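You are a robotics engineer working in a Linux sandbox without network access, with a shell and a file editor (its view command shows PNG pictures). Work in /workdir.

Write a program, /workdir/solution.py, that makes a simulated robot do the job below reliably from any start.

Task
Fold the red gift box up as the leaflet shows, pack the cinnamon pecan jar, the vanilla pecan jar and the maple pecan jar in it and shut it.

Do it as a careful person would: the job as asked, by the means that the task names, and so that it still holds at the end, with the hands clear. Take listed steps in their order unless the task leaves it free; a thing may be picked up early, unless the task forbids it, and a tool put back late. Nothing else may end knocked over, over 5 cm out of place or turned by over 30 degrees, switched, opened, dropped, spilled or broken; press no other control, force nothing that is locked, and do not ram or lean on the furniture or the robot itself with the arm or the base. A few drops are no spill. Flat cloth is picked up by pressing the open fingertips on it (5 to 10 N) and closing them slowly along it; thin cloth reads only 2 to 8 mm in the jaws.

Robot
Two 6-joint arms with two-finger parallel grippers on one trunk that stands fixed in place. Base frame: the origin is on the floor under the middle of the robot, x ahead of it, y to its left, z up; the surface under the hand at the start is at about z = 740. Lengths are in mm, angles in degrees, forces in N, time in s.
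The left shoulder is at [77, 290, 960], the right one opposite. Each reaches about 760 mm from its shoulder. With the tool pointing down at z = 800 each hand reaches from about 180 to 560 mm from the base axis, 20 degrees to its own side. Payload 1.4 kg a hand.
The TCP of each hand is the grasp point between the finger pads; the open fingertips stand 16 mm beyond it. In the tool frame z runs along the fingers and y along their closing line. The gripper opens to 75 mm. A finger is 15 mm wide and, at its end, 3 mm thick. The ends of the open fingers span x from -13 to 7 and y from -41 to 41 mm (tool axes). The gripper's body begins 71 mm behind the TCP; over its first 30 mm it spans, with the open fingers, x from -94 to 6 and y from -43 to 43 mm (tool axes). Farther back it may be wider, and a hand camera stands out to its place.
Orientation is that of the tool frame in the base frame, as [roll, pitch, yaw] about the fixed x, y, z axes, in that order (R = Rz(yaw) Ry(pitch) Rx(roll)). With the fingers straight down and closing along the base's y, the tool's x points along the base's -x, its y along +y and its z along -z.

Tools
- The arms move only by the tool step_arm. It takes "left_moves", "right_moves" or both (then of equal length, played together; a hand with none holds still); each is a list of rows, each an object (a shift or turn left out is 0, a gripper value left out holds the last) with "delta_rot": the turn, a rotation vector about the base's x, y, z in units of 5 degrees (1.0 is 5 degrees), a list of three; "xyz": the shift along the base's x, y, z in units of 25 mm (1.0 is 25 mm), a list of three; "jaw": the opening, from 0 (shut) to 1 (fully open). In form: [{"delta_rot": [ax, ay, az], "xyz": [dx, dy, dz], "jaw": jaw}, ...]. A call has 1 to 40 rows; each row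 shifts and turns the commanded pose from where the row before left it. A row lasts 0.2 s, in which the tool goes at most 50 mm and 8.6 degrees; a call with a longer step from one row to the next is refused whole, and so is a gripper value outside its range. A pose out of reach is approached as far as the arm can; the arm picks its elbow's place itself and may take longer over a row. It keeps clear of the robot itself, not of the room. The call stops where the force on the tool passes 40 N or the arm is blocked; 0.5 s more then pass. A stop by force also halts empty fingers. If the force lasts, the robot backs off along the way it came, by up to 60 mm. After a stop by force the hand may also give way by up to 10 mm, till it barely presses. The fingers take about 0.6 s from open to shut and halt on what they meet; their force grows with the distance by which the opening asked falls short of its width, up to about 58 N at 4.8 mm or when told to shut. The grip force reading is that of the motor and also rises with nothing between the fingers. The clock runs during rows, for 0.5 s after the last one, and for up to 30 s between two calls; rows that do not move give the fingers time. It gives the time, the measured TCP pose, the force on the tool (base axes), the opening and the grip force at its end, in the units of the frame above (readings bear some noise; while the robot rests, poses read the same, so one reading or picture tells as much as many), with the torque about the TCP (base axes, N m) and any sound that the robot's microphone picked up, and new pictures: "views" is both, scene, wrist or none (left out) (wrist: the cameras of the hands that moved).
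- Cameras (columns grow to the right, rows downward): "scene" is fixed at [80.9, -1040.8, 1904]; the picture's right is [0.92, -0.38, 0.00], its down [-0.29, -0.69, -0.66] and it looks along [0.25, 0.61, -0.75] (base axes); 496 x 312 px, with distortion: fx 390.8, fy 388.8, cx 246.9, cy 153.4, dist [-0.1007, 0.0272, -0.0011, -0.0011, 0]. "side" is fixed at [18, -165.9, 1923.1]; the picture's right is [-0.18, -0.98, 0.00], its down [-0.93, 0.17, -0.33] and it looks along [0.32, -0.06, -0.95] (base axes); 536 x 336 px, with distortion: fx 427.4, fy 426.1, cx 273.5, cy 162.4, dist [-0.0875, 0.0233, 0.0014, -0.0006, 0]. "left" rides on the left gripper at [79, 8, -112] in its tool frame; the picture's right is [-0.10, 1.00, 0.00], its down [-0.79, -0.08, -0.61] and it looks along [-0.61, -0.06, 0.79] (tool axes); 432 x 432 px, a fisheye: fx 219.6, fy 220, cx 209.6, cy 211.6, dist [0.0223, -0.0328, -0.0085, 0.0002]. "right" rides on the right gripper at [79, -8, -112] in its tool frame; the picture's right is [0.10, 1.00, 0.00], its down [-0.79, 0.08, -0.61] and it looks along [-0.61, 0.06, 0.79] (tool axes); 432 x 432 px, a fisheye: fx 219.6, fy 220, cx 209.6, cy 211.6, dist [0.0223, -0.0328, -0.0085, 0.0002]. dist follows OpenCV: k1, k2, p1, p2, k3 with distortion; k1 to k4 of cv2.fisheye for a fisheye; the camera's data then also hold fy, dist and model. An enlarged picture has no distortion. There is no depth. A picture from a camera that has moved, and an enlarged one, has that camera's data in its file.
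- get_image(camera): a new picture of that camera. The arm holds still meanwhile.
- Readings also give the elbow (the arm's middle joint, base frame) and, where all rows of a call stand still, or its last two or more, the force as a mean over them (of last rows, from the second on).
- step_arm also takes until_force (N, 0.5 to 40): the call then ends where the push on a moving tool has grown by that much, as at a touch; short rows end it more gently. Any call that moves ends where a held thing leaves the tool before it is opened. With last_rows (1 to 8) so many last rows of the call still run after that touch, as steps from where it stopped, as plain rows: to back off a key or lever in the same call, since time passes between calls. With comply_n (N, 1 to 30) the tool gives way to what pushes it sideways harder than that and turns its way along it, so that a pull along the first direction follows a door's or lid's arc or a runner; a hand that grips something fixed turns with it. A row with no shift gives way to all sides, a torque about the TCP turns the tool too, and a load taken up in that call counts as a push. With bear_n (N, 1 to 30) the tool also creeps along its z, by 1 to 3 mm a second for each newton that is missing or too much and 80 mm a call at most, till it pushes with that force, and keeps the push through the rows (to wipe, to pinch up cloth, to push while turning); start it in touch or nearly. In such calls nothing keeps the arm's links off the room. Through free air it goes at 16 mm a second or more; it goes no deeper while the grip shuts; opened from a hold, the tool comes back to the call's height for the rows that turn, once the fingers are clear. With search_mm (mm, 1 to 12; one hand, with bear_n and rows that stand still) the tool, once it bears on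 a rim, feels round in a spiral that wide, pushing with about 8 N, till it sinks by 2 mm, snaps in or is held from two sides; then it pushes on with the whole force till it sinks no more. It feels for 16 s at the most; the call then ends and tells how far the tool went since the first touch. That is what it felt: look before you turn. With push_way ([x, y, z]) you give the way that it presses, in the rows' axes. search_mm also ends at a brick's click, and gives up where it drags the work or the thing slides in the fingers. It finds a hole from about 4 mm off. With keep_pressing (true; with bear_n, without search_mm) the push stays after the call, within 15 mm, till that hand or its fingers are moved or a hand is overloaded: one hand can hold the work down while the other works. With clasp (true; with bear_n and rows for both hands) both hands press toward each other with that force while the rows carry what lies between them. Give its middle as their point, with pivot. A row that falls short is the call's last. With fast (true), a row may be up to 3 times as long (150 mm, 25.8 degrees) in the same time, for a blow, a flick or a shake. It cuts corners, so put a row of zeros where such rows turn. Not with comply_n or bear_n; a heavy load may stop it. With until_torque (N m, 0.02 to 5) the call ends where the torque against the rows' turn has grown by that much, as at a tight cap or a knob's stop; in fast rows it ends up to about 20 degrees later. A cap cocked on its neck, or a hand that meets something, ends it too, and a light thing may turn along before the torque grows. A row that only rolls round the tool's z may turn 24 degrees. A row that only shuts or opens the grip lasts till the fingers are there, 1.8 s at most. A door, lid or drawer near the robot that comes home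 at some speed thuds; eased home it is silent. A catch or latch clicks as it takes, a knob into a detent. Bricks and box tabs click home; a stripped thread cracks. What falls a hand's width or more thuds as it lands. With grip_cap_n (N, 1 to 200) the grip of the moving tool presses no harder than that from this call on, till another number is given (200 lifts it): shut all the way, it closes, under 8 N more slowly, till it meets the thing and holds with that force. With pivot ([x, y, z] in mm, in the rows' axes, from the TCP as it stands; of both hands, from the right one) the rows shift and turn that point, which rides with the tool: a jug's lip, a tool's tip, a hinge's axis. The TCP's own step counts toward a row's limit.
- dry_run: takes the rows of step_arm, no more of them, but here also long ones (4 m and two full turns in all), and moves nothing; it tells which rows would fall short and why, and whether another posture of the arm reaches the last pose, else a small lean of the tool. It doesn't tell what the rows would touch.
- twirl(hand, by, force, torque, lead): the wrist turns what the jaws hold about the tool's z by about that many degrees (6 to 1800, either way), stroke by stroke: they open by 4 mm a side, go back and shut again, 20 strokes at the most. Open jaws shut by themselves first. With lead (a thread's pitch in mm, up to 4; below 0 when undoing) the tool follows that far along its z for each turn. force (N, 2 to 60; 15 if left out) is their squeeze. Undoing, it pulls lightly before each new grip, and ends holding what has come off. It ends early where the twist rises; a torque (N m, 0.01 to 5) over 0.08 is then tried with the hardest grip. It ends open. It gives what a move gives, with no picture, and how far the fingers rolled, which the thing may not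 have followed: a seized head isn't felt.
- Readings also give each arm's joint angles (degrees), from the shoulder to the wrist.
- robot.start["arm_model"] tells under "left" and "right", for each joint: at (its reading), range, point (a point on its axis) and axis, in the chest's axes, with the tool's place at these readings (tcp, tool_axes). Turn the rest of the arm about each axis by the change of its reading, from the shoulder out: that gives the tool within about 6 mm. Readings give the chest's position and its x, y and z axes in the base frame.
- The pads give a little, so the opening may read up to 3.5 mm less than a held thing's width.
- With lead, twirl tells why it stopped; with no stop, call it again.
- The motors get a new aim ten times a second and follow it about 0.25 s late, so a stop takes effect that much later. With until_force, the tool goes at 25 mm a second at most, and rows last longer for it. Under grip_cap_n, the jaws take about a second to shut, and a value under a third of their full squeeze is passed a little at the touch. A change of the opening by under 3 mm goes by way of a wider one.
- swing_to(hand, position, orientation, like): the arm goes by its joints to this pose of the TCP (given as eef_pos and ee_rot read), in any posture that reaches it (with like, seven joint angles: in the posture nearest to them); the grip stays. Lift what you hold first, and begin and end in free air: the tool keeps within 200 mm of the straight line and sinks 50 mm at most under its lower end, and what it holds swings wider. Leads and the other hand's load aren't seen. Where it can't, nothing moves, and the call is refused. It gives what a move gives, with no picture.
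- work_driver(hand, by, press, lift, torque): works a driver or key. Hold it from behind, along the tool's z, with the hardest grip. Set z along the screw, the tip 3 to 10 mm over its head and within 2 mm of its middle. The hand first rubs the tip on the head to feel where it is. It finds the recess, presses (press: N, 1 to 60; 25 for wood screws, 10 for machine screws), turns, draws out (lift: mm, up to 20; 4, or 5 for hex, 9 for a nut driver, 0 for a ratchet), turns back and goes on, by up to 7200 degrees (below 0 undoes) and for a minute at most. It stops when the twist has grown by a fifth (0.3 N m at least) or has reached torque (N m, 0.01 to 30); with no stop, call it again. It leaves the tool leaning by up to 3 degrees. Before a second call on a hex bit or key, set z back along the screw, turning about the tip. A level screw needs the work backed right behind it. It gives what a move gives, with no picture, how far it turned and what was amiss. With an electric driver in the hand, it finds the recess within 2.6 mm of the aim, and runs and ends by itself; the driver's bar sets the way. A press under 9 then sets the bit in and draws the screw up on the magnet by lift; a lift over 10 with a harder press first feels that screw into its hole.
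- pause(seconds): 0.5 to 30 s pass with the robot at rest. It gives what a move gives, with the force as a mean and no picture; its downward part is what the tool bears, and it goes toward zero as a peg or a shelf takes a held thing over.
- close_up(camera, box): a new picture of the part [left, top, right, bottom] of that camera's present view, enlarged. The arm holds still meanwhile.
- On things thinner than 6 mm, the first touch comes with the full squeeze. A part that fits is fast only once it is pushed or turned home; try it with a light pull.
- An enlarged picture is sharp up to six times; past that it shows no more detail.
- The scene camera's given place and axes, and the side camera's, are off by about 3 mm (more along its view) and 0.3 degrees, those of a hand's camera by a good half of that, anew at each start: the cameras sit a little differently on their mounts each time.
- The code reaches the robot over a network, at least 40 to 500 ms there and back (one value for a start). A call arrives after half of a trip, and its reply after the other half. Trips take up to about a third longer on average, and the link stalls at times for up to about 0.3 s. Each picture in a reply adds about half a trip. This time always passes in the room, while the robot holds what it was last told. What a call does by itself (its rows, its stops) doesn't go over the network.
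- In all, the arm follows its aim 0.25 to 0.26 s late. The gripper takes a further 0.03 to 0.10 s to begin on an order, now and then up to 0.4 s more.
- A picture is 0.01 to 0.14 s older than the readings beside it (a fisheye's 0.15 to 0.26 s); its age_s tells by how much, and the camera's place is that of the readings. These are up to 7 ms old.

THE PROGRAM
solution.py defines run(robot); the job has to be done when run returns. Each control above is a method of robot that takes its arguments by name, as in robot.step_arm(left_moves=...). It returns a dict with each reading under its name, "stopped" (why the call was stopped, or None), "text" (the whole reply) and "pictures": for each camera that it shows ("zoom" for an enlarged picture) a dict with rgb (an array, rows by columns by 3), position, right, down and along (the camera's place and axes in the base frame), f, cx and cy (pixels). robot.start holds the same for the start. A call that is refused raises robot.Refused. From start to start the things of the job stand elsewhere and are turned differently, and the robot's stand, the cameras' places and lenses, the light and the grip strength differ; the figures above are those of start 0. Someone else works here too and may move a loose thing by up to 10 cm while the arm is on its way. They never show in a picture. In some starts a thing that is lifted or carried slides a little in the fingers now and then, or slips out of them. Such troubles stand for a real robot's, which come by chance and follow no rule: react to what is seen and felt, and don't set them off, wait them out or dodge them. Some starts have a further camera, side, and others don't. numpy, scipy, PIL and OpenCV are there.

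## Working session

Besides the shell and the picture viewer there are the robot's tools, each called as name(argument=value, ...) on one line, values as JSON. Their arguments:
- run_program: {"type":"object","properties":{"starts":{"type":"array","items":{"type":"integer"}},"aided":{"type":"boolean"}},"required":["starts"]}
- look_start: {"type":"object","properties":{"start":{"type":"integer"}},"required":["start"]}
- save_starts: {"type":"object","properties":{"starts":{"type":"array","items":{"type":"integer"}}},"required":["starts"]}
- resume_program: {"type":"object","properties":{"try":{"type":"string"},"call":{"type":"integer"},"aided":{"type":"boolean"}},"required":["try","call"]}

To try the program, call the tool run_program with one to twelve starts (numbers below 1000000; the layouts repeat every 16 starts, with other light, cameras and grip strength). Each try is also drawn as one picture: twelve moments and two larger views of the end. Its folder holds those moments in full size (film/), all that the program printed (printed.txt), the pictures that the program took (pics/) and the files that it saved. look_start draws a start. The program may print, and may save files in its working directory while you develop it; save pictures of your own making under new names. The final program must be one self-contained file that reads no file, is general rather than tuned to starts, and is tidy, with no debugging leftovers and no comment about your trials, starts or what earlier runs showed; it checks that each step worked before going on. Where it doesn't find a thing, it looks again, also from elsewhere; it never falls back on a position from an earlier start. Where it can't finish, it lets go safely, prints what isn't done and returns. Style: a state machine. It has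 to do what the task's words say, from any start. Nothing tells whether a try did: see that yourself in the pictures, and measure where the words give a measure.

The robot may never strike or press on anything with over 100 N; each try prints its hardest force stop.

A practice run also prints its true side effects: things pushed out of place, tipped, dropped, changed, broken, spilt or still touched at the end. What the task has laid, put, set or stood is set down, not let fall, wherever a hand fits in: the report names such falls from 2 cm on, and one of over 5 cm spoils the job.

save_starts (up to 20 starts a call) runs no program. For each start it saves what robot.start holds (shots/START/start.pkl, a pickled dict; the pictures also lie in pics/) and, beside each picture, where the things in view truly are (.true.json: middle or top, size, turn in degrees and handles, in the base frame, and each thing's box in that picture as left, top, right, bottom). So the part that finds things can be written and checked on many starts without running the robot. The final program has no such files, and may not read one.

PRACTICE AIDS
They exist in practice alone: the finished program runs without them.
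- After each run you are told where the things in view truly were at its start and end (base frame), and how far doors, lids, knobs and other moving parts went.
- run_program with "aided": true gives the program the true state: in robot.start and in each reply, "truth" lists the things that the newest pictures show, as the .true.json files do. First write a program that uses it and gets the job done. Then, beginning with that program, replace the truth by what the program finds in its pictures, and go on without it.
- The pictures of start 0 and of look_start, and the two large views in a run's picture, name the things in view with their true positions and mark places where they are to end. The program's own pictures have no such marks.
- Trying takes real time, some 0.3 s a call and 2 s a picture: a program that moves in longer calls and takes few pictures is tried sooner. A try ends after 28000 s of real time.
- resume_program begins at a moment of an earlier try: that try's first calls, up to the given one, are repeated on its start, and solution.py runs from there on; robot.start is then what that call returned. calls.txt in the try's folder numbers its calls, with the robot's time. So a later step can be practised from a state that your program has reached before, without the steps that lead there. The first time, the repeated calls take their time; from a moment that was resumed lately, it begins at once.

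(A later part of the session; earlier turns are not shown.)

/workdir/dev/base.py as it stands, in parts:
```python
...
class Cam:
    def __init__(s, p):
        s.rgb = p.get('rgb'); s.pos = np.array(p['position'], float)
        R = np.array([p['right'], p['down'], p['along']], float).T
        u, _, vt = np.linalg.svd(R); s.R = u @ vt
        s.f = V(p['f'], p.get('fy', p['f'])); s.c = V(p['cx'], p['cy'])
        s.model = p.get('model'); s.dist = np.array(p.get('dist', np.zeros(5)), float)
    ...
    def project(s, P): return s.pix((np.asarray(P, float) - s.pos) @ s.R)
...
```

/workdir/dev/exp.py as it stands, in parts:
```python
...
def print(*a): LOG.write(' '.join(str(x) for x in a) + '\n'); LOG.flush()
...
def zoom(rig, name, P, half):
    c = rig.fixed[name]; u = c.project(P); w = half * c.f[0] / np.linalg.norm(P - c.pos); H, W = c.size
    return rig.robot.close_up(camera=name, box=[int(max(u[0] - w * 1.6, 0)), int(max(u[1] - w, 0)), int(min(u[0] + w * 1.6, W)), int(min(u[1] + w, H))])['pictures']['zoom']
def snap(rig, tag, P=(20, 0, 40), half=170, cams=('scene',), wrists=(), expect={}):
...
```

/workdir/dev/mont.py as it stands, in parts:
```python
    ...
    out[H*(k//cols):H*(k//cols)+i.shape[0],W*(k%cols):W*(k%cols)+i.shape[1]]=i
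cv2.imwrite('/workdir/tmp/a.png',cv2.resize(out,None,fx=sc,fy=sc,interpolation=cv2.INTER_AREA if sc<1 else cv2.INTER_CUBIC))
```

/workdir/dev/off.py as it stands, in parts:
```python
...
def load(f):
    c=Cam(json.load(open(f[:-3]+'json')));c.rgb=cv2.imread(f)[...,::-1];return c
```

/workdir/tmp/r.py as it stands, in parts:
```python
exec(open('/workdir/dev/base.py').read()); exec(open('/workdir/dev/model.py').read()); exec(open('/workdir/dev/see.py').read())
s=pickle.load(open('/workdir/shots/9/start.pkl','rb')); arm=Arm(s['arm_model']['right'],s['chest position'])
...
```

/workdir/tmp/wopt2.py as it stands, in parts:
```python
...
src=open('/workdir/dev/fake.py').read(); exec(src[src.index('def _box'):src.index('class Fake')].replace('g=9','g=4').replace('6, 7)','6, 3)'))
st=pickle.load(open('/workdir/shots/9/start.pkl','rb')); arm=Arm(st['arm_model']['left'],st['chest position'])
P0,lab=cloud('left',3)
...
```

run_program(starts=[9,14,10], aided=true)

```text
start 9: the program ran to its end; ended at 59 s after 46 calls; force stops 0; side effects: none; picture: runs/062_start9/film.png
truly, at the start (base frame, mm): red gift box middle [388.0, 30.0, 741.0], turned -82.0 degrees; cinnamon pecan jar middle [518.0, 240.0, 761.0], turned -59.0 degrees; red gift box inside top [392.0, 31.0, 743.0], turned -82.0 degrees; vanilla pecan jar middle [604.0, 217.0, 761.0], turned 11.0 degrees; maple pecan jar middle [361.0, -273.0, 761.0], turned -90.0 degrees; red gift box right front ear middle [319.0, -106.0, 741.0], turned to -0.0 degrees (shut 90.0, open 0.0); red gift box right outer wall middle [407.0, -104.0, 741.0], turned to -0.0 degrees (shut 90.0, open 0.0); red gift box front wall middle [300.0, 18.0, 741.0], turned to 0.0 degrees (shut 90.0, open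 0.0); red gift box right wall top middle [412.0, -140.0, 741.0], turned to 0.0 degrees (shut 90.0, open 0.0); red gift box right inner wall middle [417.0, -175.0, 741.0], turned to 0.0 degrees (shut 90.0, open 0.0); red gift box right back ear middle [492.0, -81.0, 741.0], turned to 0.0 degrees (shut 90.0, open 0.0); large flame ring middle [355.0, 380.0, 749.0], turned -81.0 degrees; red gift box back wall middle [476.0, 43.0, 741.0], turned to -0.0 degrees (shut 90.0, open 0.0); red gift box left front ear middle [284.0, 142.0, 741.0], turned to -0.0 degrees (shut 90.0, open 0.0); red gift box left outer wall middle [369.0, 165.0, 741.0], turned to -0.0 degrees (shut 90.0, open 0.0); red gift box right lid wing middle [579.0, -60.0, 741.0], turned to 0.0 degrees (shut 90.0, open 0.0)
truly, at the end (base frame, mm): red gift box middle [383.0, 31.0, 741.0], turned -83.0 degrees; cinnamon pecan jar middle [518.0, 240.0, 761.0], turned -59.0 degrees; red gift box inside top [387.0, 32.0, 743.0], turned -83.0 degrees; vanilla pecan jar middle [604.0, 217.0, 761.0], turned 11.0 degrees; maple pecan jar middle [359.0, -276.0, 761.0], turned -90.0 degrees; red gift box left outer wall middle [367.0, 166.0, 742.0], turned to 0.0 degrees (shut 90.0, open 0.0); red gift box left wall top middle [362.0, 202.0, 742.0], turned to 0.6 degrees (shut 90.0, open 0.0); red gift box right outer wall middle [400.0, -104.0, 742.0], turned to 0.0 degrees (shut 90.0, open 0.0); red gift box left front ear middle [281.0, 145.0, 742.0], turned to 0.2 degrees (shut 90.0, open 0.0); red gift box right front ear middle [312.0, -103.0, 742.0], turned to 0.2 degrees (shut 90.0, open 0.0); red gift box left inner wall middle [358.0, 237.0, 742.0], turned to 0.0 degrees (shut 90.0, open 0.0); red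 gift box right wall top middle [405.0, -139.0, 742.0], turned to 0.3 degrees (shut 90.0, open 0.0); red gift box left back ear middle [455.0, 166.0, 742.0], turned to 0.3 degrees (shut 90.0, open 0.0); red gift box front wall middle [295.0, 20.0, 742.0], turned to 0.2 degrees (shut 90.0, open 0.0); red gift box right back ear middle [486.0, -82.0, 742.0], turned to 0.3 degrees (shut 90.0, open 0.0); red gift box back wall middle [472.0, 42.0, 741.0], turned to -0.0 degrees (shut 90.0, open 0.0)
truly, parts that move: red gift box right front ear turns from 90 (shut) to 0 (open) degrees: -0 at the start, -0 to 0.2 on the way, 0.2 at the end; red gift box right outer wall turns from 90 (shut) to 0 (open) degrees: -0 at the start, -0 to -0 on the way, 0 at the end; red gift box front wall turns from 90 (shut) to 0 (open) degrees: 0 at the start, 0 to 0.3 on the way, 0.2 at the end; red gift box right wall top turns from 90 (shut) to 0 (open) degrees: 0 at the start, 0 to 0.3 on the way, 0.3 at the end; red gift box right inner wall turns from 90 (shut) to 0 (open) degrees: 0 at the start, 0 to 0.3 on the way, 0.2 at the end; red gift box right back ear turns from 90 (shut) to 0 (open) degrees: 0 at the start, 0 to 0.3 on the way, 0.3 at the end; red gift box back wall turns from 90 (shut) to 0 (open) degrees: -0 at the start, -0 to -0 on the way, -0 at the end; red gift box left front ear turns from 90 (shut) to 0 (open) degrees: -0 at the start, -0 to 0.2 on the way, 0.2 at the end

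start 14: the program ran to its end; ended at 67 s after 46 calls; force stops 0; side effects: none; picture: runs/062_start14/film.png
truly, at the start (base frame, mm): red gift box middle [405.0, -18.0, 741.0], turned -81.0 degrees; cinnamon pecan jar middle [598.0, 378.0, 761.0], turned -164.0 degrees; red gift box inside top [409.0, -17.0, 743.0], turned -81.0 degrees; vanilla pecan jar middle [579.0, 244.0, 761.0], turned 0.0 degrees; maple pecan jar middle [348.0, -345.0, 761.0], turned -3.0 degrees; red gift box front wall middle [318.0, -31.0, 741.0], turned to 0.0 degrees (shut 90.0, open 0.0); red gift box right front ear middle [337.0, -154.0, 741.0], turned to -0.0 degrees (shut 90.0, open 0.0); red gift box left front ear middle [300.0, 93.0, 741.0], turned to -0.0 degrees (shut 90.0, open 0.0); red gift box right outer wall middle [426.0, -152.0, 741.0], turned to -0.0 degrees (shut 90.0, open 0.0); red gift box right wall top middle [431.0, -188.0, 741.0], turned to 0.0 degrees (shut 90.0, open 0.0); red gift box left outer wall middle [385.0, 117.0, 741.0], turned to -0.0 degrees (shut 90.0, open 0.0); large flame ring middle [405.0, 330.0, 749.0], turned -81.0 degrees; red gift box right inner wall middle [436.0, -222.0, 741.0], turned to 0.0 degrees (shut 90.0, open 0.0); red gift box back wall middle [494.0, -4.0, 741.0], turned to -0.0 degrees (shut 90.0, open 0.0); red gift box left wall top middle [380.0, 152.0, 741.0], turned to 0.0 degrees (shut 90.0, open 0.0); red gift box right back ear middle [511.0, -128.0, 741.0], turned to 0.0 degrees (shut 90.0, open 0.0)
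truly, at the end (base frame, mm): red gift box middle [419.0, -2.0, 742.0], turned -80.0 degrees; cinnamon pecan jar middle [598.0, 378.0, 761.0], turned -164.0 degrees; red gift box inside top [422.0, -2.0, 743.0], turned -80.0 degrees; vanilla pecan jar middle [579.0, 244.0, 761.0], turned 0.0 degrees; maple pecan jar middle [348.0, -345.0, 761.0], turned -3.0 degrees; red gift box right outer wall middle [442.0, -136.0, 742.0], turned to 0.0 degrees (shut 90.0, open 0.0); red gift box right wall top middle [448.0, -172.0, 742.0], turned to 0.2 degrees (shut 90.0, open 0.0); red gift box left outer wall middle [395.0, 132.0, 742.0], turned to -0.0 degrees (shut 90.0, open 0.0); red gift box right front ear middle [354.0, -141.0, 742.0], turned to 0.5 degrees (shut 90.0, open 0.0); red gift box left front ear middle [311.0, 106.0, 742.0], turned to 0.0 degrees (shut 90.0, open 0.0); red gift box right inner wall middle [454.0, -206.0, 742.0], turned to 0.0 degrees (shut 90.0, open 0.0); red gift box left wall top middle [389.0, 167.0, 742.0], turned to 0.2 degrees (shut 90.0, open 0.0); red gift box right back ear middle [526.0, -110.0, 742.0], turned to 0.5 degrees (shut 90.0, open 0.0); red gift box front wall middle [331.0, -18.0, 742.0], turned to 0.2 degrees (shut 90.0, open 0.0); red gift box left back ear middle [483.0, 136.0, 742.0], turned to 0.3 degrees (shut 90.0, open 0.0); red gift box back wall middle [506.0, 13.0, 742.0], turned to -0.0 degrees (shut 90.0, open 0.0)
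truly, parts that move: red gift box front wall turns from 90 (shut) to 0 (open) degrees: 0 at the start, 0 to 0.3 on the way, 0.2 at the end; red gift box right front ear turns from 90 (shut) to 0 (open) degrees: -0 at the start, -0 to 0.5 on the way, 0.5 at the end; red gift box left front ear turns from 90 (shut) to 0 (open) degrees: -0 at the start, -0 to -0 on the way, 0 at the end; red gift box right outer wall turns from 90 (shut) to 0 (open) degrees: -0 at the start, -0.1 to 0.5 on the way, 0 at the end; red gift box right wall top turns from 90 (shut) to 0 (open) degrees: 0 at the start, 0 to 0.6 on the way, 0.2 at the end; red gift box left outer wall turns from 90 (shut) to 0 (open) degrees: -0 at the start, -0 to 0.1 on the way, -0 at the end; red gift box right inner wall turns from 90 (shut) to 0 (open) degrees: 0 at the start, 0 to 0.1 on the way, 0 at the end; red gift box back wall turns from 90 (shut) to 0 (open) degrees: -0 at the start, -0 to -0 on the way, -0 at the end

start 10: the program ran to its end; ended at 50 s after 49 calls; force stops 0; side effects: none; picture: runs/062_start10/film.png
truly, at the start (base frame, mm): red gift box middle [430.0, 31.0, 741.0], turned -101.0 degrees; cinnamon pecan jar middle [448.0, 409.0, 761.0], turned -86.0 degrees; red gift box inside top [434.0, 30.0, 743.0], turned -101.0 degrees; vanilla pecan jar middle [544.0, 417.0, 761.0], turned 45.0 degrees; maple pecan jar middle [339.0, -411.0, 761.0], turned 77.0 degrees; red gift box left front ear middle [367.0, 170.0, 741.0], turned to -0.0 degrees (shut 90.0, open 0.0); red gift box right front ear middle [320.0, -75.0, 741.0], turned to -0.0 degrees (shut 90.0, open 0.0); large flame ring middle [305.0, 330.0, 749.0], turned -81.0 degrees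; red gift box left wall top middle [462.0, 200.0, 741.0], turned to 0.0 degrees (shut 90.0, open 0.0); red gift box left outer wall middle [455.0, 165.0, 741.0], turned to -0.0 degrees (shut 90.0, open 0.0); red gift box left inner wall middle [469.0, 234.0, 741.0], turned to 0.0 degrees (shut 90.0, open 0.0); red gift box right outer wall middle [404.0, -103.0, 741.0], turned to -0.0 degrees (shut 90.0, open 0.0); red gift box front wall middle [343.0, 48.0, 741.0], turned to 0.0 degrees (shut 90.0, open 0.0); red gift box right wall top middle [397.0, -138.0, 741.0], turned to 0.0 degrees (shut 90.0, open 0.0); red gift box right inner wall middle [391.0, -172.0, 741.0], turned to 0.0 degrees (shut 90.0, open 0.0); red gift box left back ear middle [539.0, 137.0, 741.0], turned to 0.0 degrees (shut 90.0, open 0.0)
truly, at the end (base frame, mm): red gift box middle [424.0, 17.0, 742.0], turned -99.0 degrees; cinnamon pecan jar middle [448.0, 409.0, 761.0], turned -86.0 degrees; red gift box inside top [428.0, 17.0, 743.0], turned -99.0 degrees; vanilla pecan jar middle [544.0, 417.0, 761.0], turned 45.0 degrees; maple pecan jar middle [339.0, -411.0, 761.0], turned 77.0 degrees; red gift box left outer wall middle [446.0, 152.0, 742.0], turned to 0.0 degrees (shut 90.0, open 0.0); red gift box left wall top middle [451.0, 187.0, 742.0], turned to 0.1 degrees (shut 90.0, open 0.0); red gift box right outer wall middle [402.0, -117.0, 741.0], turned to -0.0 degrees (shut 90.0, open 0.0); red gift box left front ear middle [357.0, 155.0, 742.0], turned to 0.2 degrees (shut 90.0, open 0.0); red gift box right front ear middle [317.0, -92.0, 742.0], turned to 0.2 degrees (shut 90.0, open 0.0); red gift box left inner wall middle [457.0, 222.0, 742.0], turned to 0.1 degrees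 (shut 90.0, open 0.0); red gift box right wall top middle [396.0, -152.0, 742.0], turned to 0.0 degrees (shut 90.0, open 0.0); red gift box front wall middle [336.0, 32.0, 742.0], turned to 0.2 degrees (shut 90.0, open 0.0); red gift box left back ear middle [530.0, 127.0, 742.0], turned to 0.2 degrees (shut 90.0, open 0.0); red gift box right back ear middle [490.0, -120.0, 742.0], turned to 0.1 degrees (shut 90.0, open 0.0); red gift box right inner wall middle [391.0, -187.0, 742.0], turned to 0.0 degrees (shut 90.0, open 0.0)
truly, parts that move: red gift box left front ear turns from 90 (shut) to 0 (open) degrees: -0 at the start, -0 to 0.2 on the way, 0.2 at the end; red gift box right front ear turns from 90 (shut) to 0 (open) degrees: -0 at the start, -0 to 0.2 on the way, 0.2 at the end; red gift box left wall top turns from 90 (shut) to 0 (open) degrees: 0 at the start, 0 to 0.1 on the way, 0.1 at the end; red gift box left outer wall turns from 90 (shut) to 0 (open) degrees: -0 at the start, -0 to -0 on the way, 0 at the end; red gift box left inner wall turns from 90 (shut) to 0 (open) degrees: 0 at the start, 0 to 0.1 on the way, 0.1 at the end; red gift box right outer wall turns from 90 (shut) to 0 (open) degrees: -0 at the start, -0 to -0 on the way, -0 at the end; red gift box front wall turns from 90 (shut) to 0 (open) degrees: 0 at the start, 0 to 0.2 on the way, 0.2 at the end; red gift box right wall top turns from 90 (shut) to 0 (open) degrees: 0 at the start, 0 to 0 on the way, 0 at the end
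```

```bash
cd /workdir; for d in $(ls -d runs/* | tail -3); do echo $d; grep -v '^cal' $d/log.txt | cut -c1-160; done
```

```text
runs/062_start10
[ 0.2 -0.4 -0.3  0.1 -0.1  0.5 -0.1  2.5 -2.3  1.4  1.6]
[ 0.4  0.3  0.1  2.1  0.1  1.7 11.  -3.2  0.5  1.   0.9]
wall 00:15:23
   down | l -20,96,2 e 0,1,-1 F 4,1,10 o0 | r -20,-96,2 e 0,-1,-1 F -1,-1,11 o0
   drag | l -9,38,4 e -1,2,1 F -5,4,6 o0 | r -8,-153,2 e 1,1,-1 F 2,7,4 o0
# 21 drag t 21.6 box 429 -14 741 -10 0 
VARIANT 8 15 0 0 moved 0.75
   down | l -20,97,2 e 0,2,-1 F -2,0,8 o0 | r -20,-97,2 e 0,-2,-1 F -2,1,5 o0
   drag | l -33,157,1 e -2,3,-2 F 2,-3,6 o0 | r -31,-37,3 e -1,-1,0 F -1,-5,10 o0
# 30 drag t 30.8 box 430 37 741 -12 0 
VARIANT 8 30 0 0 moved 0.85
   down | l -19,97,3 e 1,2,0 F -2,0,9 o0 | r -19,-95,2 e 1,0,-1 F 0,-2,12 o0
   drag | l -9,38,3 e -2,1,0 F -1,5,10 o0 | r -6,-157,2 e 1,-3,-1 F 0,5,8 o0
# 39 drag t 39.6 box 428 -18 741 -10 0 
VARIANT 8 30 20 0 moved 0.9166666666666666
   down | l -22,96,4 e -2,1,1 F 2,0,9 o0 | r -20,-96,4 e 0,-1,1 F -3,-2,4 o0
   drag | l -27,148,4 e 3,-6,1 F 4,-3,2 o0 | r -30,-45,4 e 0,-9,1 F -1,-7,8 o0
# 48 drag t 48.6 box 424 16 741 -9 0 
VARIANT 3 10 10 0 moved 0.5666666666666667
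wall 00:15:58
runs/062_start14
[ -0.6  -0.5   0.2  -3.2  -0.2  -1.  -16.2  -3.   -1.1   0.7   0.7]
[ 0.7 -0.9  1.   0.4  0.6  1.8  6.2 -3.8  0.6  1.3  1.8]
wall 00:15:29
   down | l -21,96,1 e -1,1,-2 F -2,1,8 o0 | r -21,-95,6 e -1,0,3 F -2,-1,23 o0
   drag | l -7,148,1 e 3,-6,-2 F 1,-8,4 o0 | r -10,-43,7 e 1,-7,4 F -4,-7,22 o0
# 23 drag t 33.9 box 409 30 741 8 0 
VARIANT 8 0 20 0 moved 0.8
   down | l -21,96,4 e -1,1,1 F -3,3,14 o0 | r -20,-96,8 e 0,-1,5 F -7,-2,24 o0
   drag | l -24,45,5 e 5,9,2 F -2,8,13 o0 | r -22,-148,7 e 7,6,4 F 2,5,10 o0
# 31 drag t 44.8 box 414 5 741 10 0 
VARIANT 8 0 35 0 moved 0.4166666666666667
   down | l -19,96,4 e 1,1,1 F -3,1,16 o0 | r -19,-96,8 e 1,-1,5 F -9,-1,23 o0
   drag | l -4,147,5 e 5,-7,2 F -1,-2,6 o0 | r -3,-47,10 e 7,-11,7 F -1,-7,7 o0
# 38 drag t 54.2 box 423 37 741 10 0 
VARIANT 4 0 35 0 moved 0.5333333333333333
   down | l -17,94,2 e 3,-1,-1 F -3,2,11 o0 | r -19,-94,7 e 1,1,4 F 4,0,17 o0
   drag | l -29,41,4 e 2,5,1 F -4,6,6 o0 | r -28,-144,6 e 2,10,3 F 2,7,16 o0
# 45 drag t 64.8 box 419 3 741 10 0 
VARIANT 8 0 -10 0 moved 0.5666666666666667
wall 00:16:17
runs/062_start9
[ 0.4  0.   0.1 -1.7  1.   0.6 -5.2  0.1  1.7  0.7  0.7]
[ 0.4 -0.6  0.9  2.5 -0.  -0.4 15.8 -1.9 -2.3  0.9  1.1]
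wall 00:15:28
   down | l -20,95,2 e 0,0,-1 F 0,0,2 o0 | r -20,-95,4 e 0,0,1 F -3,-1,8 o0
   drag | l -28,39,3 e 0,3,0 F -2,5,8 o0 | r -25,-146,3 e 3,9,0 F 3,6,9 o0
# 22 drag t 29.1 box 387 -6 741 9 0 
VARIANT 4 0 0 0 moved 0.6
   down | l -19,95,3 e 1,0,0 F 1,-1,10 o0 | r -19,-95,3 e 1,0,0 F 0,0,11 o0
   drag | l -7,155,2 e 4,0,-1 F 2,-5,8 o0 | r -10,-38,5 e 1,-3,2 F -3,-5,7 o0
# 30 drag t 38.5 box 387 35 741 8 0 
VARIANT 8 0 0 0 moved 0.6833333333333333
   down | l -19,95,1 e 1,0,-2 F -2,2,14 o0 | r -21,-95,2 e -1,0,-1 F -2,0,19 o0
   drag | l -28,35,2 e 0,0,-1 F -2,10,17 o0 | r -31,-158,1 e -3,-3,-2 F 2,9,20 o0
# 38 drag t 48.1 box 386 -9 741 8 0 
VARIANT 16 0 0 0 moved 0.7333333333333333
   down | l -20,95,2 e 0,0,-1 F -2,2,9 o30 | r -20,-95,3 e 0,0,0 F -1,-2,10 o30
   drag | l -8,155,2 e 3,1,-1 F 1,-5,10 o30 | r -13,-36,4 e -1,-1,1 F -4,-6,8 o29
# 45 drag t 56.6 box 384 30 741 7 0 
VARIANT 8 0 0 30 moved 0.65
wall 00:16:08
```

```bash
cd /workdir && python3 - <<'E'
import pickle,numpy as np,cv2
exec(open('dev/base.py').read())
np.set_printoptions(precision=0,suppress=True)
T=[]
for n in range(16):
    s=pickle.load(open('shots/%d/start.pkl'%n,'rb')); P=s['pictures']
    print(n,np.array(P['scene']['position']),P['scene']['rgb'].shape,int(P['scene']['f']),np.array(P['side']['position']) if 'side' in P else None, np.array(s['left_eef_pos']), np.array(s['chest position']))
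    c=Cam(P['scene']); X,Y=np.meshgrid(np.arange(900,100,-3.),np.arange(700,-700,-3.),indexing='ij')
    u=c.project(np.stack([X,Y,X*0+745],-1)).astype('f4'); im=cv2.remap(c.rgb,u[...,0],u[...,1],cv2.INTER_LINEAR); cv2.putText(im,str(n),(5,20),0,.7,(255,255,0),2); T.append(im)
cv2.imwrite('tmp/a.png',np.vstack([np.hstack(T[i:i+4]) for i in range(0,16,4)])[...,::-1])
E
```

```text
0 [   81. -1041.  1904.] (312, 496, 3) 390 [  18. -166. 1923.] [312. 119. 952.] [ -0.   0. 960.]
1 [ 113. -793. 1675.] (312, 496, 3) 309 [  30. -232. 1897.] [296. 402. 950.] [  0.   0. 960.]
2 [ 192. -833. 1406.] (312, 496, 3) 359 [ 173.   33. 1885.] [333. 518. 952.] [  0.  -0. 960.]
3 [ 748. -728. 1558.] (312, 496, 3) 265 [ 238.  -50. 1865.] [320. 100. 952.] [  0.   0. 960.]
4 [  45. -744. 1475.] (312, 496, 3) 342 [ 158. -147. 1857.] [383. 244. 952.] [  0.  -0. 960.]
5 [ 112. -791. 1480.] (312, 496, 3) 384 [-106.  179. 2143.] [319. 232. 953.] [ -0.   0. 960.]
6 [  95. 1055. 2307.] (312, 496, 3) 390 [ -42. -208. 1906.] [326. 224. 952.] [ -0.  -0. 960.]
7 [    2. -1001.  1426.] (312, 496, 3) 390 [ 591. -176. 1925.] [322.  90. 953.] [  0.  -0. 960.]
8 [   0. -990. 1863.] (312, 496, 3) 390 [ 463. -169. 1897.] [261.  82. 992.] [  0.   0. 960.]
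9 [ 260. -840. 1488.] (312, 496, 3) 360 [  18. -220. 2246.] [303. 553. 952.] [  0.   0. 960.]
10 [ 317. -797. 1601.] (312, 496, 3) 326 [ 702.   52. 1888.] [335. 208. 992.] [ -0.  -0. 960.]
11 [ 164. -934. 1416.] (312, 496, 3) 330 [  74. -186. 1882.] [349. 185. 952.] [  0.   0. 960.]
12 [  139. -1090.  1804.] (312, 496, 3) 379 [ 464.  257. 2284.] [356. 304. 953.] [ -0.   0. 960.]
13 [   85. -1295.  1602.] (312, 496, 3) 390 [ 507.  -65. 1955.] [ 250.  112. 1022.] [  0.   0. 960.]
14 [  15. -803. 1496.] (312, 496, 3) 359 [ 160.   49. 1940.] [ 247.  479. 1016.] [  0.  -0. 960.]
15 [ 242. -948. 1430.] (312, 496, 3) 351 [ 537. -132. 1858.] [320. 102. 980.] [  0.   0. 960.]
```

View /workdir/tmp/a.png

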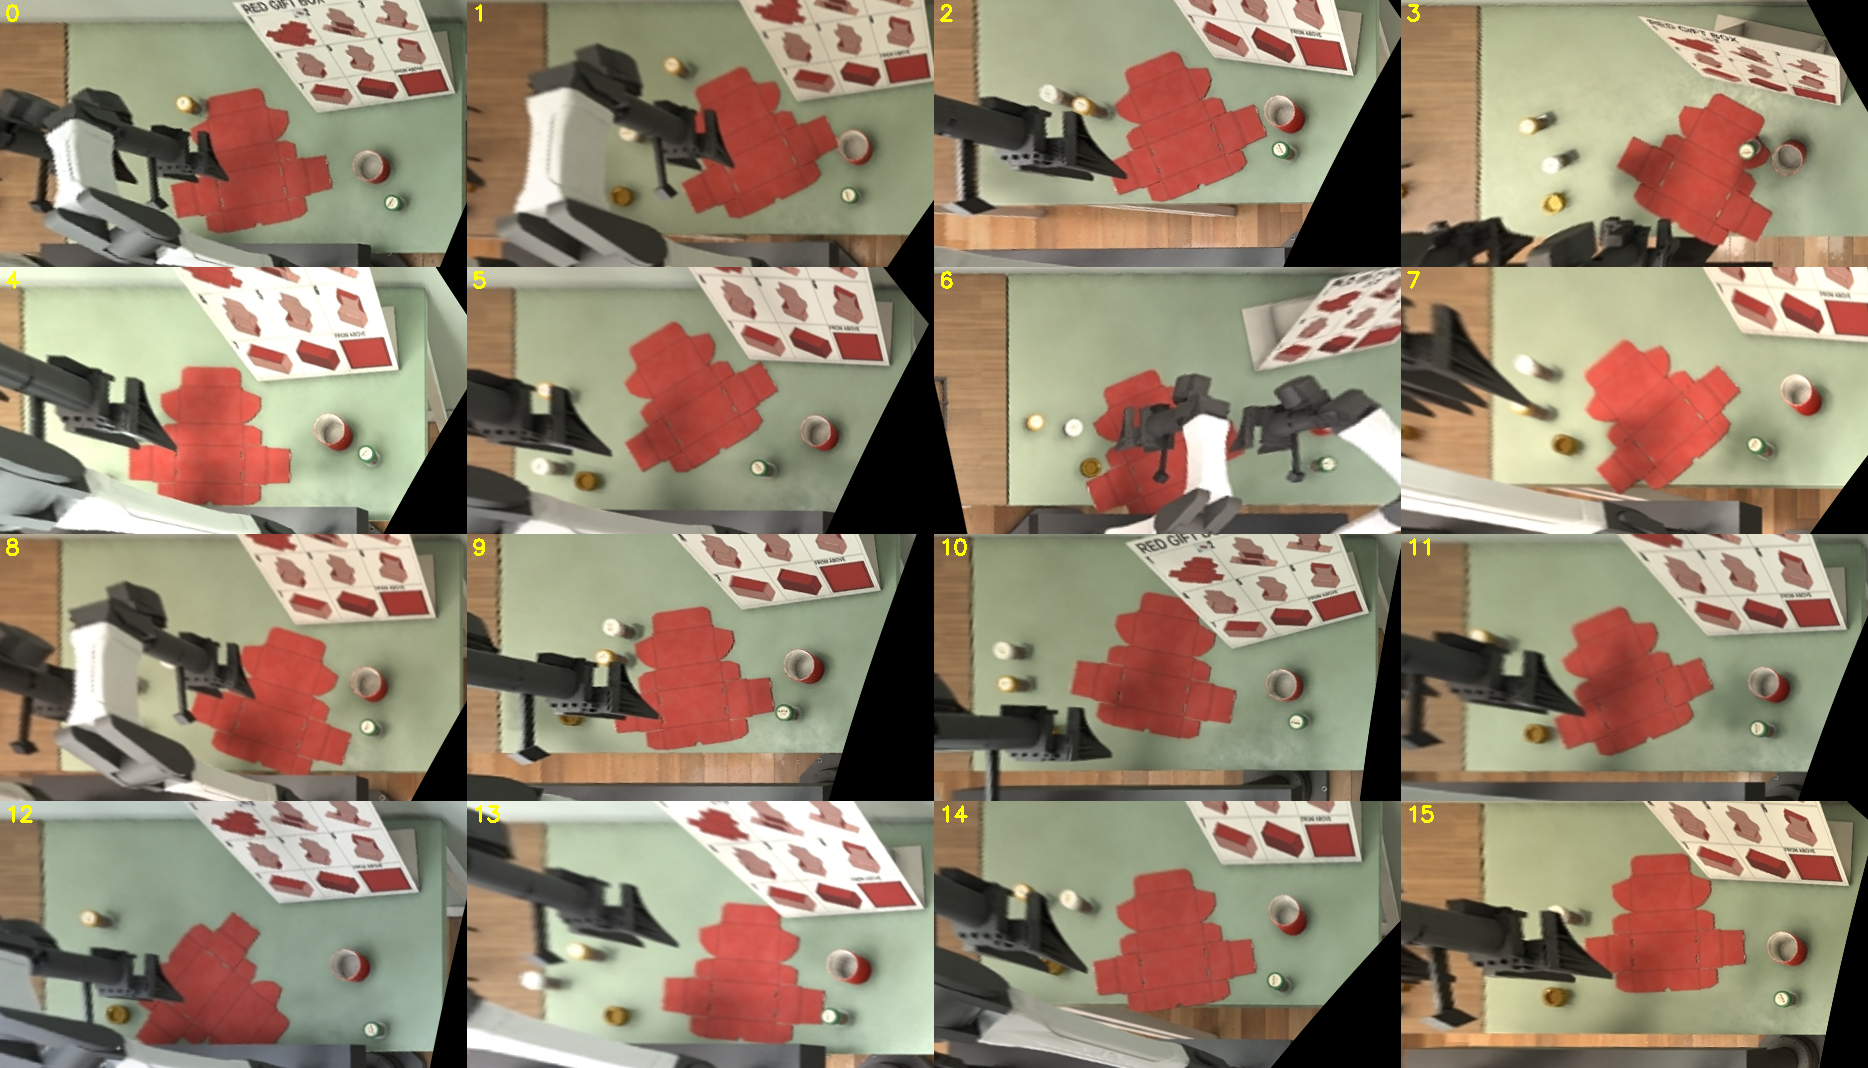

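save_starts(starts=[16,17,19,23,28,39,103,1004,2007,5003])

```text
shots/16: start.pkl, pics/000_scene.true.json, pics/000_right.true.json, pics/000_left.true.json, pics/000_side.true.json
shots/17: start.pkl, pics/000_scene.true.json, pics/000_right.true.json, pics/000_left.true.json, pics/000_side.true.json
shots/19: start.pkl, pics/000_scene.true.json, pics/000_right.true.json, pics/000_left.true.json, pics/000_side.true.json
shots/23: start.pkl, pics/000_scene.true.json, pics/000_right.true.json, pics/000_left.true.json, pics/000_side.true.json
shots/28: start.pkl, pics/000_scene.true.json, pics/000_right.true.json, pics/000_left.true.json, pics/000_side.true.json
shots/39: start.pkl, pics/000_scene.true.json, pics/000_right.true.json, pics/000_left.true.json, pics/000_side.true.json
shots/103: start.pkl, pics/000_scene.true.json, pics/000_right.true.json, pics/000_left.true.json, pics/000_side.true.json
shots/1004: start.pkl, pics/000_scene.true.json, pics/000_right.true.json, pics/000_left.true.json, pics/000_side.true.json
shots/2007: start.pkl, pics/000_scene.true.json, pics/000_right.true.json, pics/000_left.true.json, pics/000_side.true.json
shots/5003: start.pkl, pics/000_scene.true.json, pics/000_right.true.json, pics/000_left.true.json, pics/000_side.true.json
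```

```bash
cd /workdir && for r in 031 032 033 035 039 045 047; do echo "== $r"; sed -n '/^SAVED/,$p' runs/${r}_start9/solution.py | cut -c1-260; grep '^#' runs/${r}_start9/log.txt | cut -c1-170; done
```

```text
== 031
SAVED = '022_start9/drag'
def trial(rig, box, L, R):
    rig.go({L: [goal(box, L, (0, 230, 90), out=10)]})
    c = Hinge(rig, R, 'front', (-56.5, 40), (-1, 0), 65.2, 200)
    pry(rig, c); keep(rig, 'pried')
    clamp(rig, c); swing(rig, c, 55, 108); c.snap(rig, 'top', 108); swing(rig, c, 108, 60); let_go(rig, c, 60); c.snap(rig, 'free', 56); keep(rig, 'swung')
    hold(rig, L, 38, 62, out=20, back=10, height=90)
    push_over(rig, [c], 165, aside=20)
    keep(rig, 'front')
# 48 front_pried t 75.3 box 403 15 742 3 0 front=17
# 56 front_clamped t 86.5 box 416 14 744 3 3 front=46
# 58 front_top t 89.6 box 430 15 741 3 0 front=102
# 61 front_free t 94.4 box 437 16 742 3 0 front=52
# 74 front_over t 114.1 box 437 16 741 3 0 fearL=-52 fearR=-52 front=154
# 77 front_rest t 118.1 box 437 16 741 3 0 fearL=-34 fearR=-34 front=82
== 032
SAVED = '031_start9/front'
def trial(rig, box, L, R):
    box.ang.update(front=82, fearL=-34, fearR=-34)
    twist_ears(rig, Box(360, 0, 0), 125); keep(rig, 'ears')
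    rig.go({L: [goal(box, L, (0, 230, 110), out=10)]})
    c = Hinge(rig, R, 'bearR', (82, 100), (0, 1), 52, 60, 10)
    pry(rig, c, 90); keep(rig, 'pried')
    c.aside = 20; clamp(rig, c); swing(rig, c, 55, 122); c.snap(rig, 'top', 122); swing(rig, c, 122, 85); let_go(rig, c, 85); c.snap(rig, 'free', 85); keep(rig, 'swung')
# 81 ready t 127.9 box 436 18 742 3 0 fearL=-34 fearR=-34 front=81
# 83 gripped t 130.9 box 437 17 742 3 0 fearL=15 fearR=15 front=81
# 86 topL t 136.7 box 360 4 742 2 0 fearL=125 fearR=82 front=82
# 88 topR t 139.1 box 360 2 742 1 0 fearL=86 fearR=122 front=82
# 92 ears t 144.4 box 360 2 742 1 0 fearL=65 fearR=63 front=82
# 113 bearR_pried t 179.8 box 359 0 742 1 0 bearR=14 fearL=65 fearR=63
# 121 bearR_clamped t 190.7 box 357 0 742 2 0 bearR=54 fearL=65 fearR=63
# 123 bearR_top t 194.1 box 358 3 742 2 0 bearR=121 fearR=63 front=82
# 126 bearR_free t 198.5 box 358 3 742 2 0 bearR=63 fearL=65 fearR=63
== 033
SAVED = '032_start9/swung'
def trial(rig, box, L, R):
    box.ang.update(front=82, fearL=65, fearR=63, bearR=63)
    twist_ears(rig, Box(360, 0, 0), 163); keep(rig, 'ears')
    rig.go({R: [goal(box, R, (0, 230, 110), out=10)]})
    c = Hinge(rig, L, 'bearL', (82, 100), (0, 1), 52, 60, 10)
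    pry(rig, c, 90)
    c.aside = 20; clamp(rig, c); swing(rig, c, 55, 115, 62); let_go(rig, c, 62); c.snap(rig, 'free', 60); keep(rig, 'swung')
    push_over(rig, [c, Hinge(rig, R, 'bearR', (82, 100), (0, 1), 52, 60, 20)], 172); keep(rig, 'bears')
# 134 topL t 213.9 box 362 1 742 -1 0 bearR=63 fearL=160 fearR=72 front=81
# 137 topR t 223.2 box 361 1 742 -1 0 bearR=63 fearL=75 fearR=159 front=81
# 141 ears t 230.4 box 360 2 742 0 0 bearR=63 fearL=75 fearR=84 front=82
# 160 bearL_pried t 263.2 box 360 1 742 -1 0 bearL=8 fearL=75 fearR=84
# 166 bearL_clamped t 271.8 box 356 1 743 -2 1 bearL=46 fearL=75 fearR=84
# 169 bearL_free t 278.8 box 354 1 742 -2 0 bearL=53 fearL=75 fearR=84
# 174 bearL_over t 287.9 box 355 -2 742 -2 0 bearL=172 bearR=172 fearL=75 fearR=84
# 175 bearR_over t 287.9 box 355 -2 742 -2 0 bearL=172 bearR=172 fearL=75 fearR=84
# 178 bearL_rest t 292.6 box 355 -2 741 -2 0 bearL=96 bearR=95 fearL=75 fearR=84
# 179 bearR_rest t 292.6 box 355 -2 741 -2 0 bearL=96 bearR=95 fearL=75 fearR=84
== 035
SAVED = '034_start9/sidepried'
def trial(rig, box, L, R):
    G = lambda x, y, z, jaw: (V(x, y, TABLE + z + 16), DOWN, jaw, np.zeros(3))
    rig.travel({R: G(361, -273, 14, 75)}, 70); rig.go({R: [G(361, -273, 14, 0)]}, grip_cap_n=30); tell(rig, 'jar', box)
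    rig.go({R: [G(361, -273, 30, 0), G(250, -380, 30, 0), G(250, -380, 14, 0)]}); tell(rig, 'jar', box); rig.go({R: [G(250, -380, 14, 75), G(250, -380, 70, 75)]}, grip_cap_n=200)
    raise_sides(rig); keep(rig, 'sides')
    raise_back(rig, R, L); keep(rig, 'back')
    roll(rig, R); keep(rig, 'rollR')
# 242 sides t 392.2 box 352 -9 744 -4 1 bearL=95 bearR=95 fearL=85 fearR=88 front=78 innerL=17 innerR=9 outerL=74 outerR=86
# 244 sidesfree t 395.9 box 352 -12 742 -4 0 bearL=95 bearR=95 fearL=85 fearR=86 innerL=18 innerR=13 outerL=35 outerR=40
# 250 back55 t 406.6 box 350 -15 741 -4 0 bearL=95 bearR=90 fearR=85 innerL=18 innerR=13 outerL=33 outerR=39
# 255 back90 t 413.6 box 350 -16 743 -4 2 bearL=89 bearR=90 fearL=85 fearR=85 innerR=13 outerL=33 outerR=39
# 259 rollR90 t 420.8 box 351 -13 743 -4 1 bearL=89 bearR=90 fearL=85 fearR=92 innerR=43 outerL=33 outerR=90 topR=49
# 261 rollR137 t 424.0 box 350 -10 742 -4 0 bearL=90 bearR=90 fearL=85 fearR=92 innerL=18 innerR=73 outerL=33 outerR=89 topR=64
# 263 trouble t 427.1 box 350 -10 742 -4 0 bearL=90 bearR=90 fearL=85 fearR=90 innerL=18 innerR=123 outerL=33 outerR=90 topR=52
== 039
SAVED = '035_start9/back'
def trial(rig, box, L, R):
    carry(rig, [L], Box(400, 0, 0)); snap(rig, 'moved'); keep(rig, 'moved')
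    roll(rig, R)
    rig.go({R: [goal(box, R, (0, 130, 110), 40, 30)]}); snap(rig, 'free', (0, -90, 40), 70, ('side', 'scene'), ['left']); keep(rig, 'rolled')
    rig.travel({R: goal(box, R, (-10, 99, 82), 0, 30, 0)}, 90); rig.land([R], 10, 20); snap(rig, 'press', (0, -90, 40), 70, ('scene',))
    rig.go({R: [goal(box, R, (-10, 99, 90), 0, 30), goal(box, R, (0, 130, 110), 40, 30)]}); snap(rig, 'free', (0, -90, 40), 70, ('side',), ['left'])
    keep(rig, 'rollR')
# 258 moved t 417.1 box 395 2 743 -2 1 back=90 bearL=91 fearL=85 fearR=85 innerL=18 innerR=13 outerL=33 outerR=39
# 264 rollR179 t 428.7 box 396 6 742 -2 0 bearL=92 bearR=89 fearL=85 fearR=90 innerL=18 innerR=112 outerL=33 outerR=89 topR=60
# 267 rollR180 t 431.8 box 395 4 742 -2 0 bearL=91 bearR=90 fearL=85 fearR=89 innerL=18 innerR=120 outerL=33 outerR=90 topR=55
# 273 free t 436.8 box 397 2 742 -1 0 bearL=90 fearL=85 fearR=86 innerL=18 innerR=68 outerL=33 outerR=49 topR=33
# 277 press t 443.1 box 397 2 742 -1 0 bearL=89 bearR=90 fearL=85 fearR=88 innerR=80 outerL=33 outerR=48 topR=38
# 280 free t 446.0 box 397 2 742 -1 0 bearL=89 fearL=85 fearR=86 innerL=18 innerR=68 outerL=33 outerR=47 topR=34
== 045
SAVED = '039_start9/moved'
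def trial(rig, box, L, R):
    rig.travel({R: goal(box, R, (2, 100, 26), 0, 30, 0, 24)}, 85)
    rig.shift({R: 0 * UP}, jaw=0, grip_cap_n=10)
    rig.shift({R: -12 * UP}, push=-12 * UP, step=2)
    rig.shift({R: 0 * UP}, push=-4 * UP, grip_cap_n=200)
    rig.shift({L: 0 * UP}, jaw=25); rig.shift({L: 70 * UP + V(-50, 0, 0)})
    roll(rig, L)
    rig.shift({R: 0 * UP}, jaw=10, push=0 * UP); rig.shift({R: 80 * UP + V(-20, 0, 0)}); snap(rig, 'rfree', (0, -90, 40), 70)
    roll(rig, R)
    rig.shift({L: 0 * UP, R: 0 * UP}, jaw=8, push=0 * UP); carry(rig, [L, R], Box(430, 0, 0))
    rig.shift({L: 0 * UP, R: 0 * UP}, jaw=30); rig.shift({h: V(-30, 0, 80) for h in (L, R)})
    park = lambda *hs: rig.go({h: [goal(box, h, (-80, 230, 130), 0, 10)] for h in hs})
    park(L, R); snap(rig, 'open', expect=dict(back=84)); keep(rig, 'open')
    pack(rig, L, (518, 240), -55, -40); pack(rig, L, (604, 217), 0, -20); park(L); pack(rig, R, (251, -379), -55, 80); park(R); snap(rig, 'full'); keep(rig, 'full')
    wings(rig); park(R); keep(rig, 'wings')
    tuck(rig, L)
# 272 rollL179 t 444.0 box 393 1 742 -2 0 bearL=90 bearR=89 fearL=90 fearR=89 innerL=121 innerR=13 outerL=90 outerR=39 topL=57
# 275 rollL180 t 447.4 box 394 1 742 -2 0 bearL=89 bearR=89 fearL=89 fearR=89 innerL=107 innerR=13 outerL=89 outerR=39 topL=72
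# 277 rollL180 t 448.9 box 393 1 742 -2 0 bearL=89 bearR=89 fearL=89 fearR=89 innerL=106 innerR=13 outerL=89 outerR=39 topL=73
# 279 rollL180 t 450.4 box 393 1 742 -2 0 bearL=89 bearR=89 fearL=89 fearR=89 innerL=100 innerR=13 outerL=89 outerR=39 topL=79
# 283 rfree t 455.1 box 393 1 742 -2 0 bearL=89 bearR=89 fearL=89 fearR=86 innerL=100 innerR=14 outerL=89 outerR=35 topL=80
# 290 rollR179 t 469.8 box 393 2 741 -2 0 bearL=89 bearR=89 fearL=89 fearR=89 innerL=99 innerR=106 outerL=89 outerR=89 topL=80 topR=74
# 292 rollR180 t 471.6 box 392 1 742 -2 0 back=83 bearL=89 bearR=89 fearL=89 fearR=89 innerL=99 innerR=99 outerL=89 outerR=89 topL=80 topR=81
# 294 rollR180 t 473.1 box 392 1 741 -2 0 back=83 bearL=89 bearR=89 fearL=89 fearR=89 innerL=99 innerR=98 outerL=89 outerR=89 topL=80 topR=81
# 296 rollR180 t 474.6 box 392 1 741 -2 0 back=83 bearL=89 bearR=89 fearL=89 fearR=89 innerL=99 innerR=98 outerL=89 outerR=89 topL=80 topR=82
# 303 open t 484.0 box 437 -2 741 -1 0 bearL=89 fearL=89 fearR=89 innerL=100 innerR=98 outerL=89 outerR=89 topL=79 topR=81
# 316 packed t 505.1 box 304 -217 753 -6 11 back=83 bearL=89 bearR=89 front=87 innerR=98 topL=79 topR=81
# 323 trouble t 518.9 box 300 -336 758 16 18 back=83 bearL=89 fearL=89 flap=-1 front=87 innerL=100 outerL=89 topL=79 topR=81 wingL=2
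== 047
SAVED = '045_start9/open'
def trial(rig, box, L, R):
    park = lambda *hs: rig.go({h: [goal(box, h, (-80, 260, 130) if h is L else (-170, 420, 130), 10, 0, 0 if h is L else -60)] for h in hs})
    pack(rig, L, (518, 240), -55, -40); pack(rig, L, (604, 217), 0, -20); park(L); pack(rig, R, (251, -379), -55, 80); park(R); snap(rig, 'full'); keep(rig, 'full')
    wings(rig); park(R); keep(rig, 'wings')
    tuck(rig, L)
# 320 packed t 513.1 box 437 -2 741 -1 0 back=83 bearR=89 fearR=89 front=87 innerR=98 lid=-1 outerR=89 topL=79 topR=81
# 332 packed t 536.4 box 437 -2 741 -1 0 back=83 bearL=89 fearL=89 front=87 innerL=100 innerR=98 outerL=89 outerR=89 topL=79 topR=81
# 346 packed t 563.3 box 437 -2 741 -1 0 back=83 bearL=89 fearL=89 front=87 innerL=100 outerL=89 topL=79 topR=81
# 348 full t 567.7 box 437 -2 741 -1 0 bearL=89 fearL=89 front=87 innerL=100 outerL=89 topL=79
# 354 wings0 t 577.2 box 453 -3 742 0 0 bearL=89 bearR=89 innerL=100 innerR=98 lid=16 outerL=89 outerR=89 topL=79 topR=81
# 356 wings96 t 583.7 box 468 -8 743 3 1 bearL=89 innerL=100 innerR=98 lid=13 outerL=89 outerR=89 topL=79 topR=81 wingL=91 wingR=97
# 358 lid35 t 586.2 box 474 -10 742 6 0 bearL=89 fearL=89 fearR=89 innerL=100 innerR=98 outerL=89 outerR=89 topL=79 topR=81 wingL=90 wingR=98
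# 361 lidfree t 590.2 box 473 -10 741 6 0 bearL=89 fearL=89 fearR=89 innerL=100 innerR=98 outerL=89 outerR=89 topL=79 topR=81 wingL=50 wingR=54
# 363 trouble t 594.0 box 473 -10 741 6 0 back=83 bearL=89 fearL=89 front=87 innerL=100 lid=16 outerL=89 topL=79 wingL=50
```

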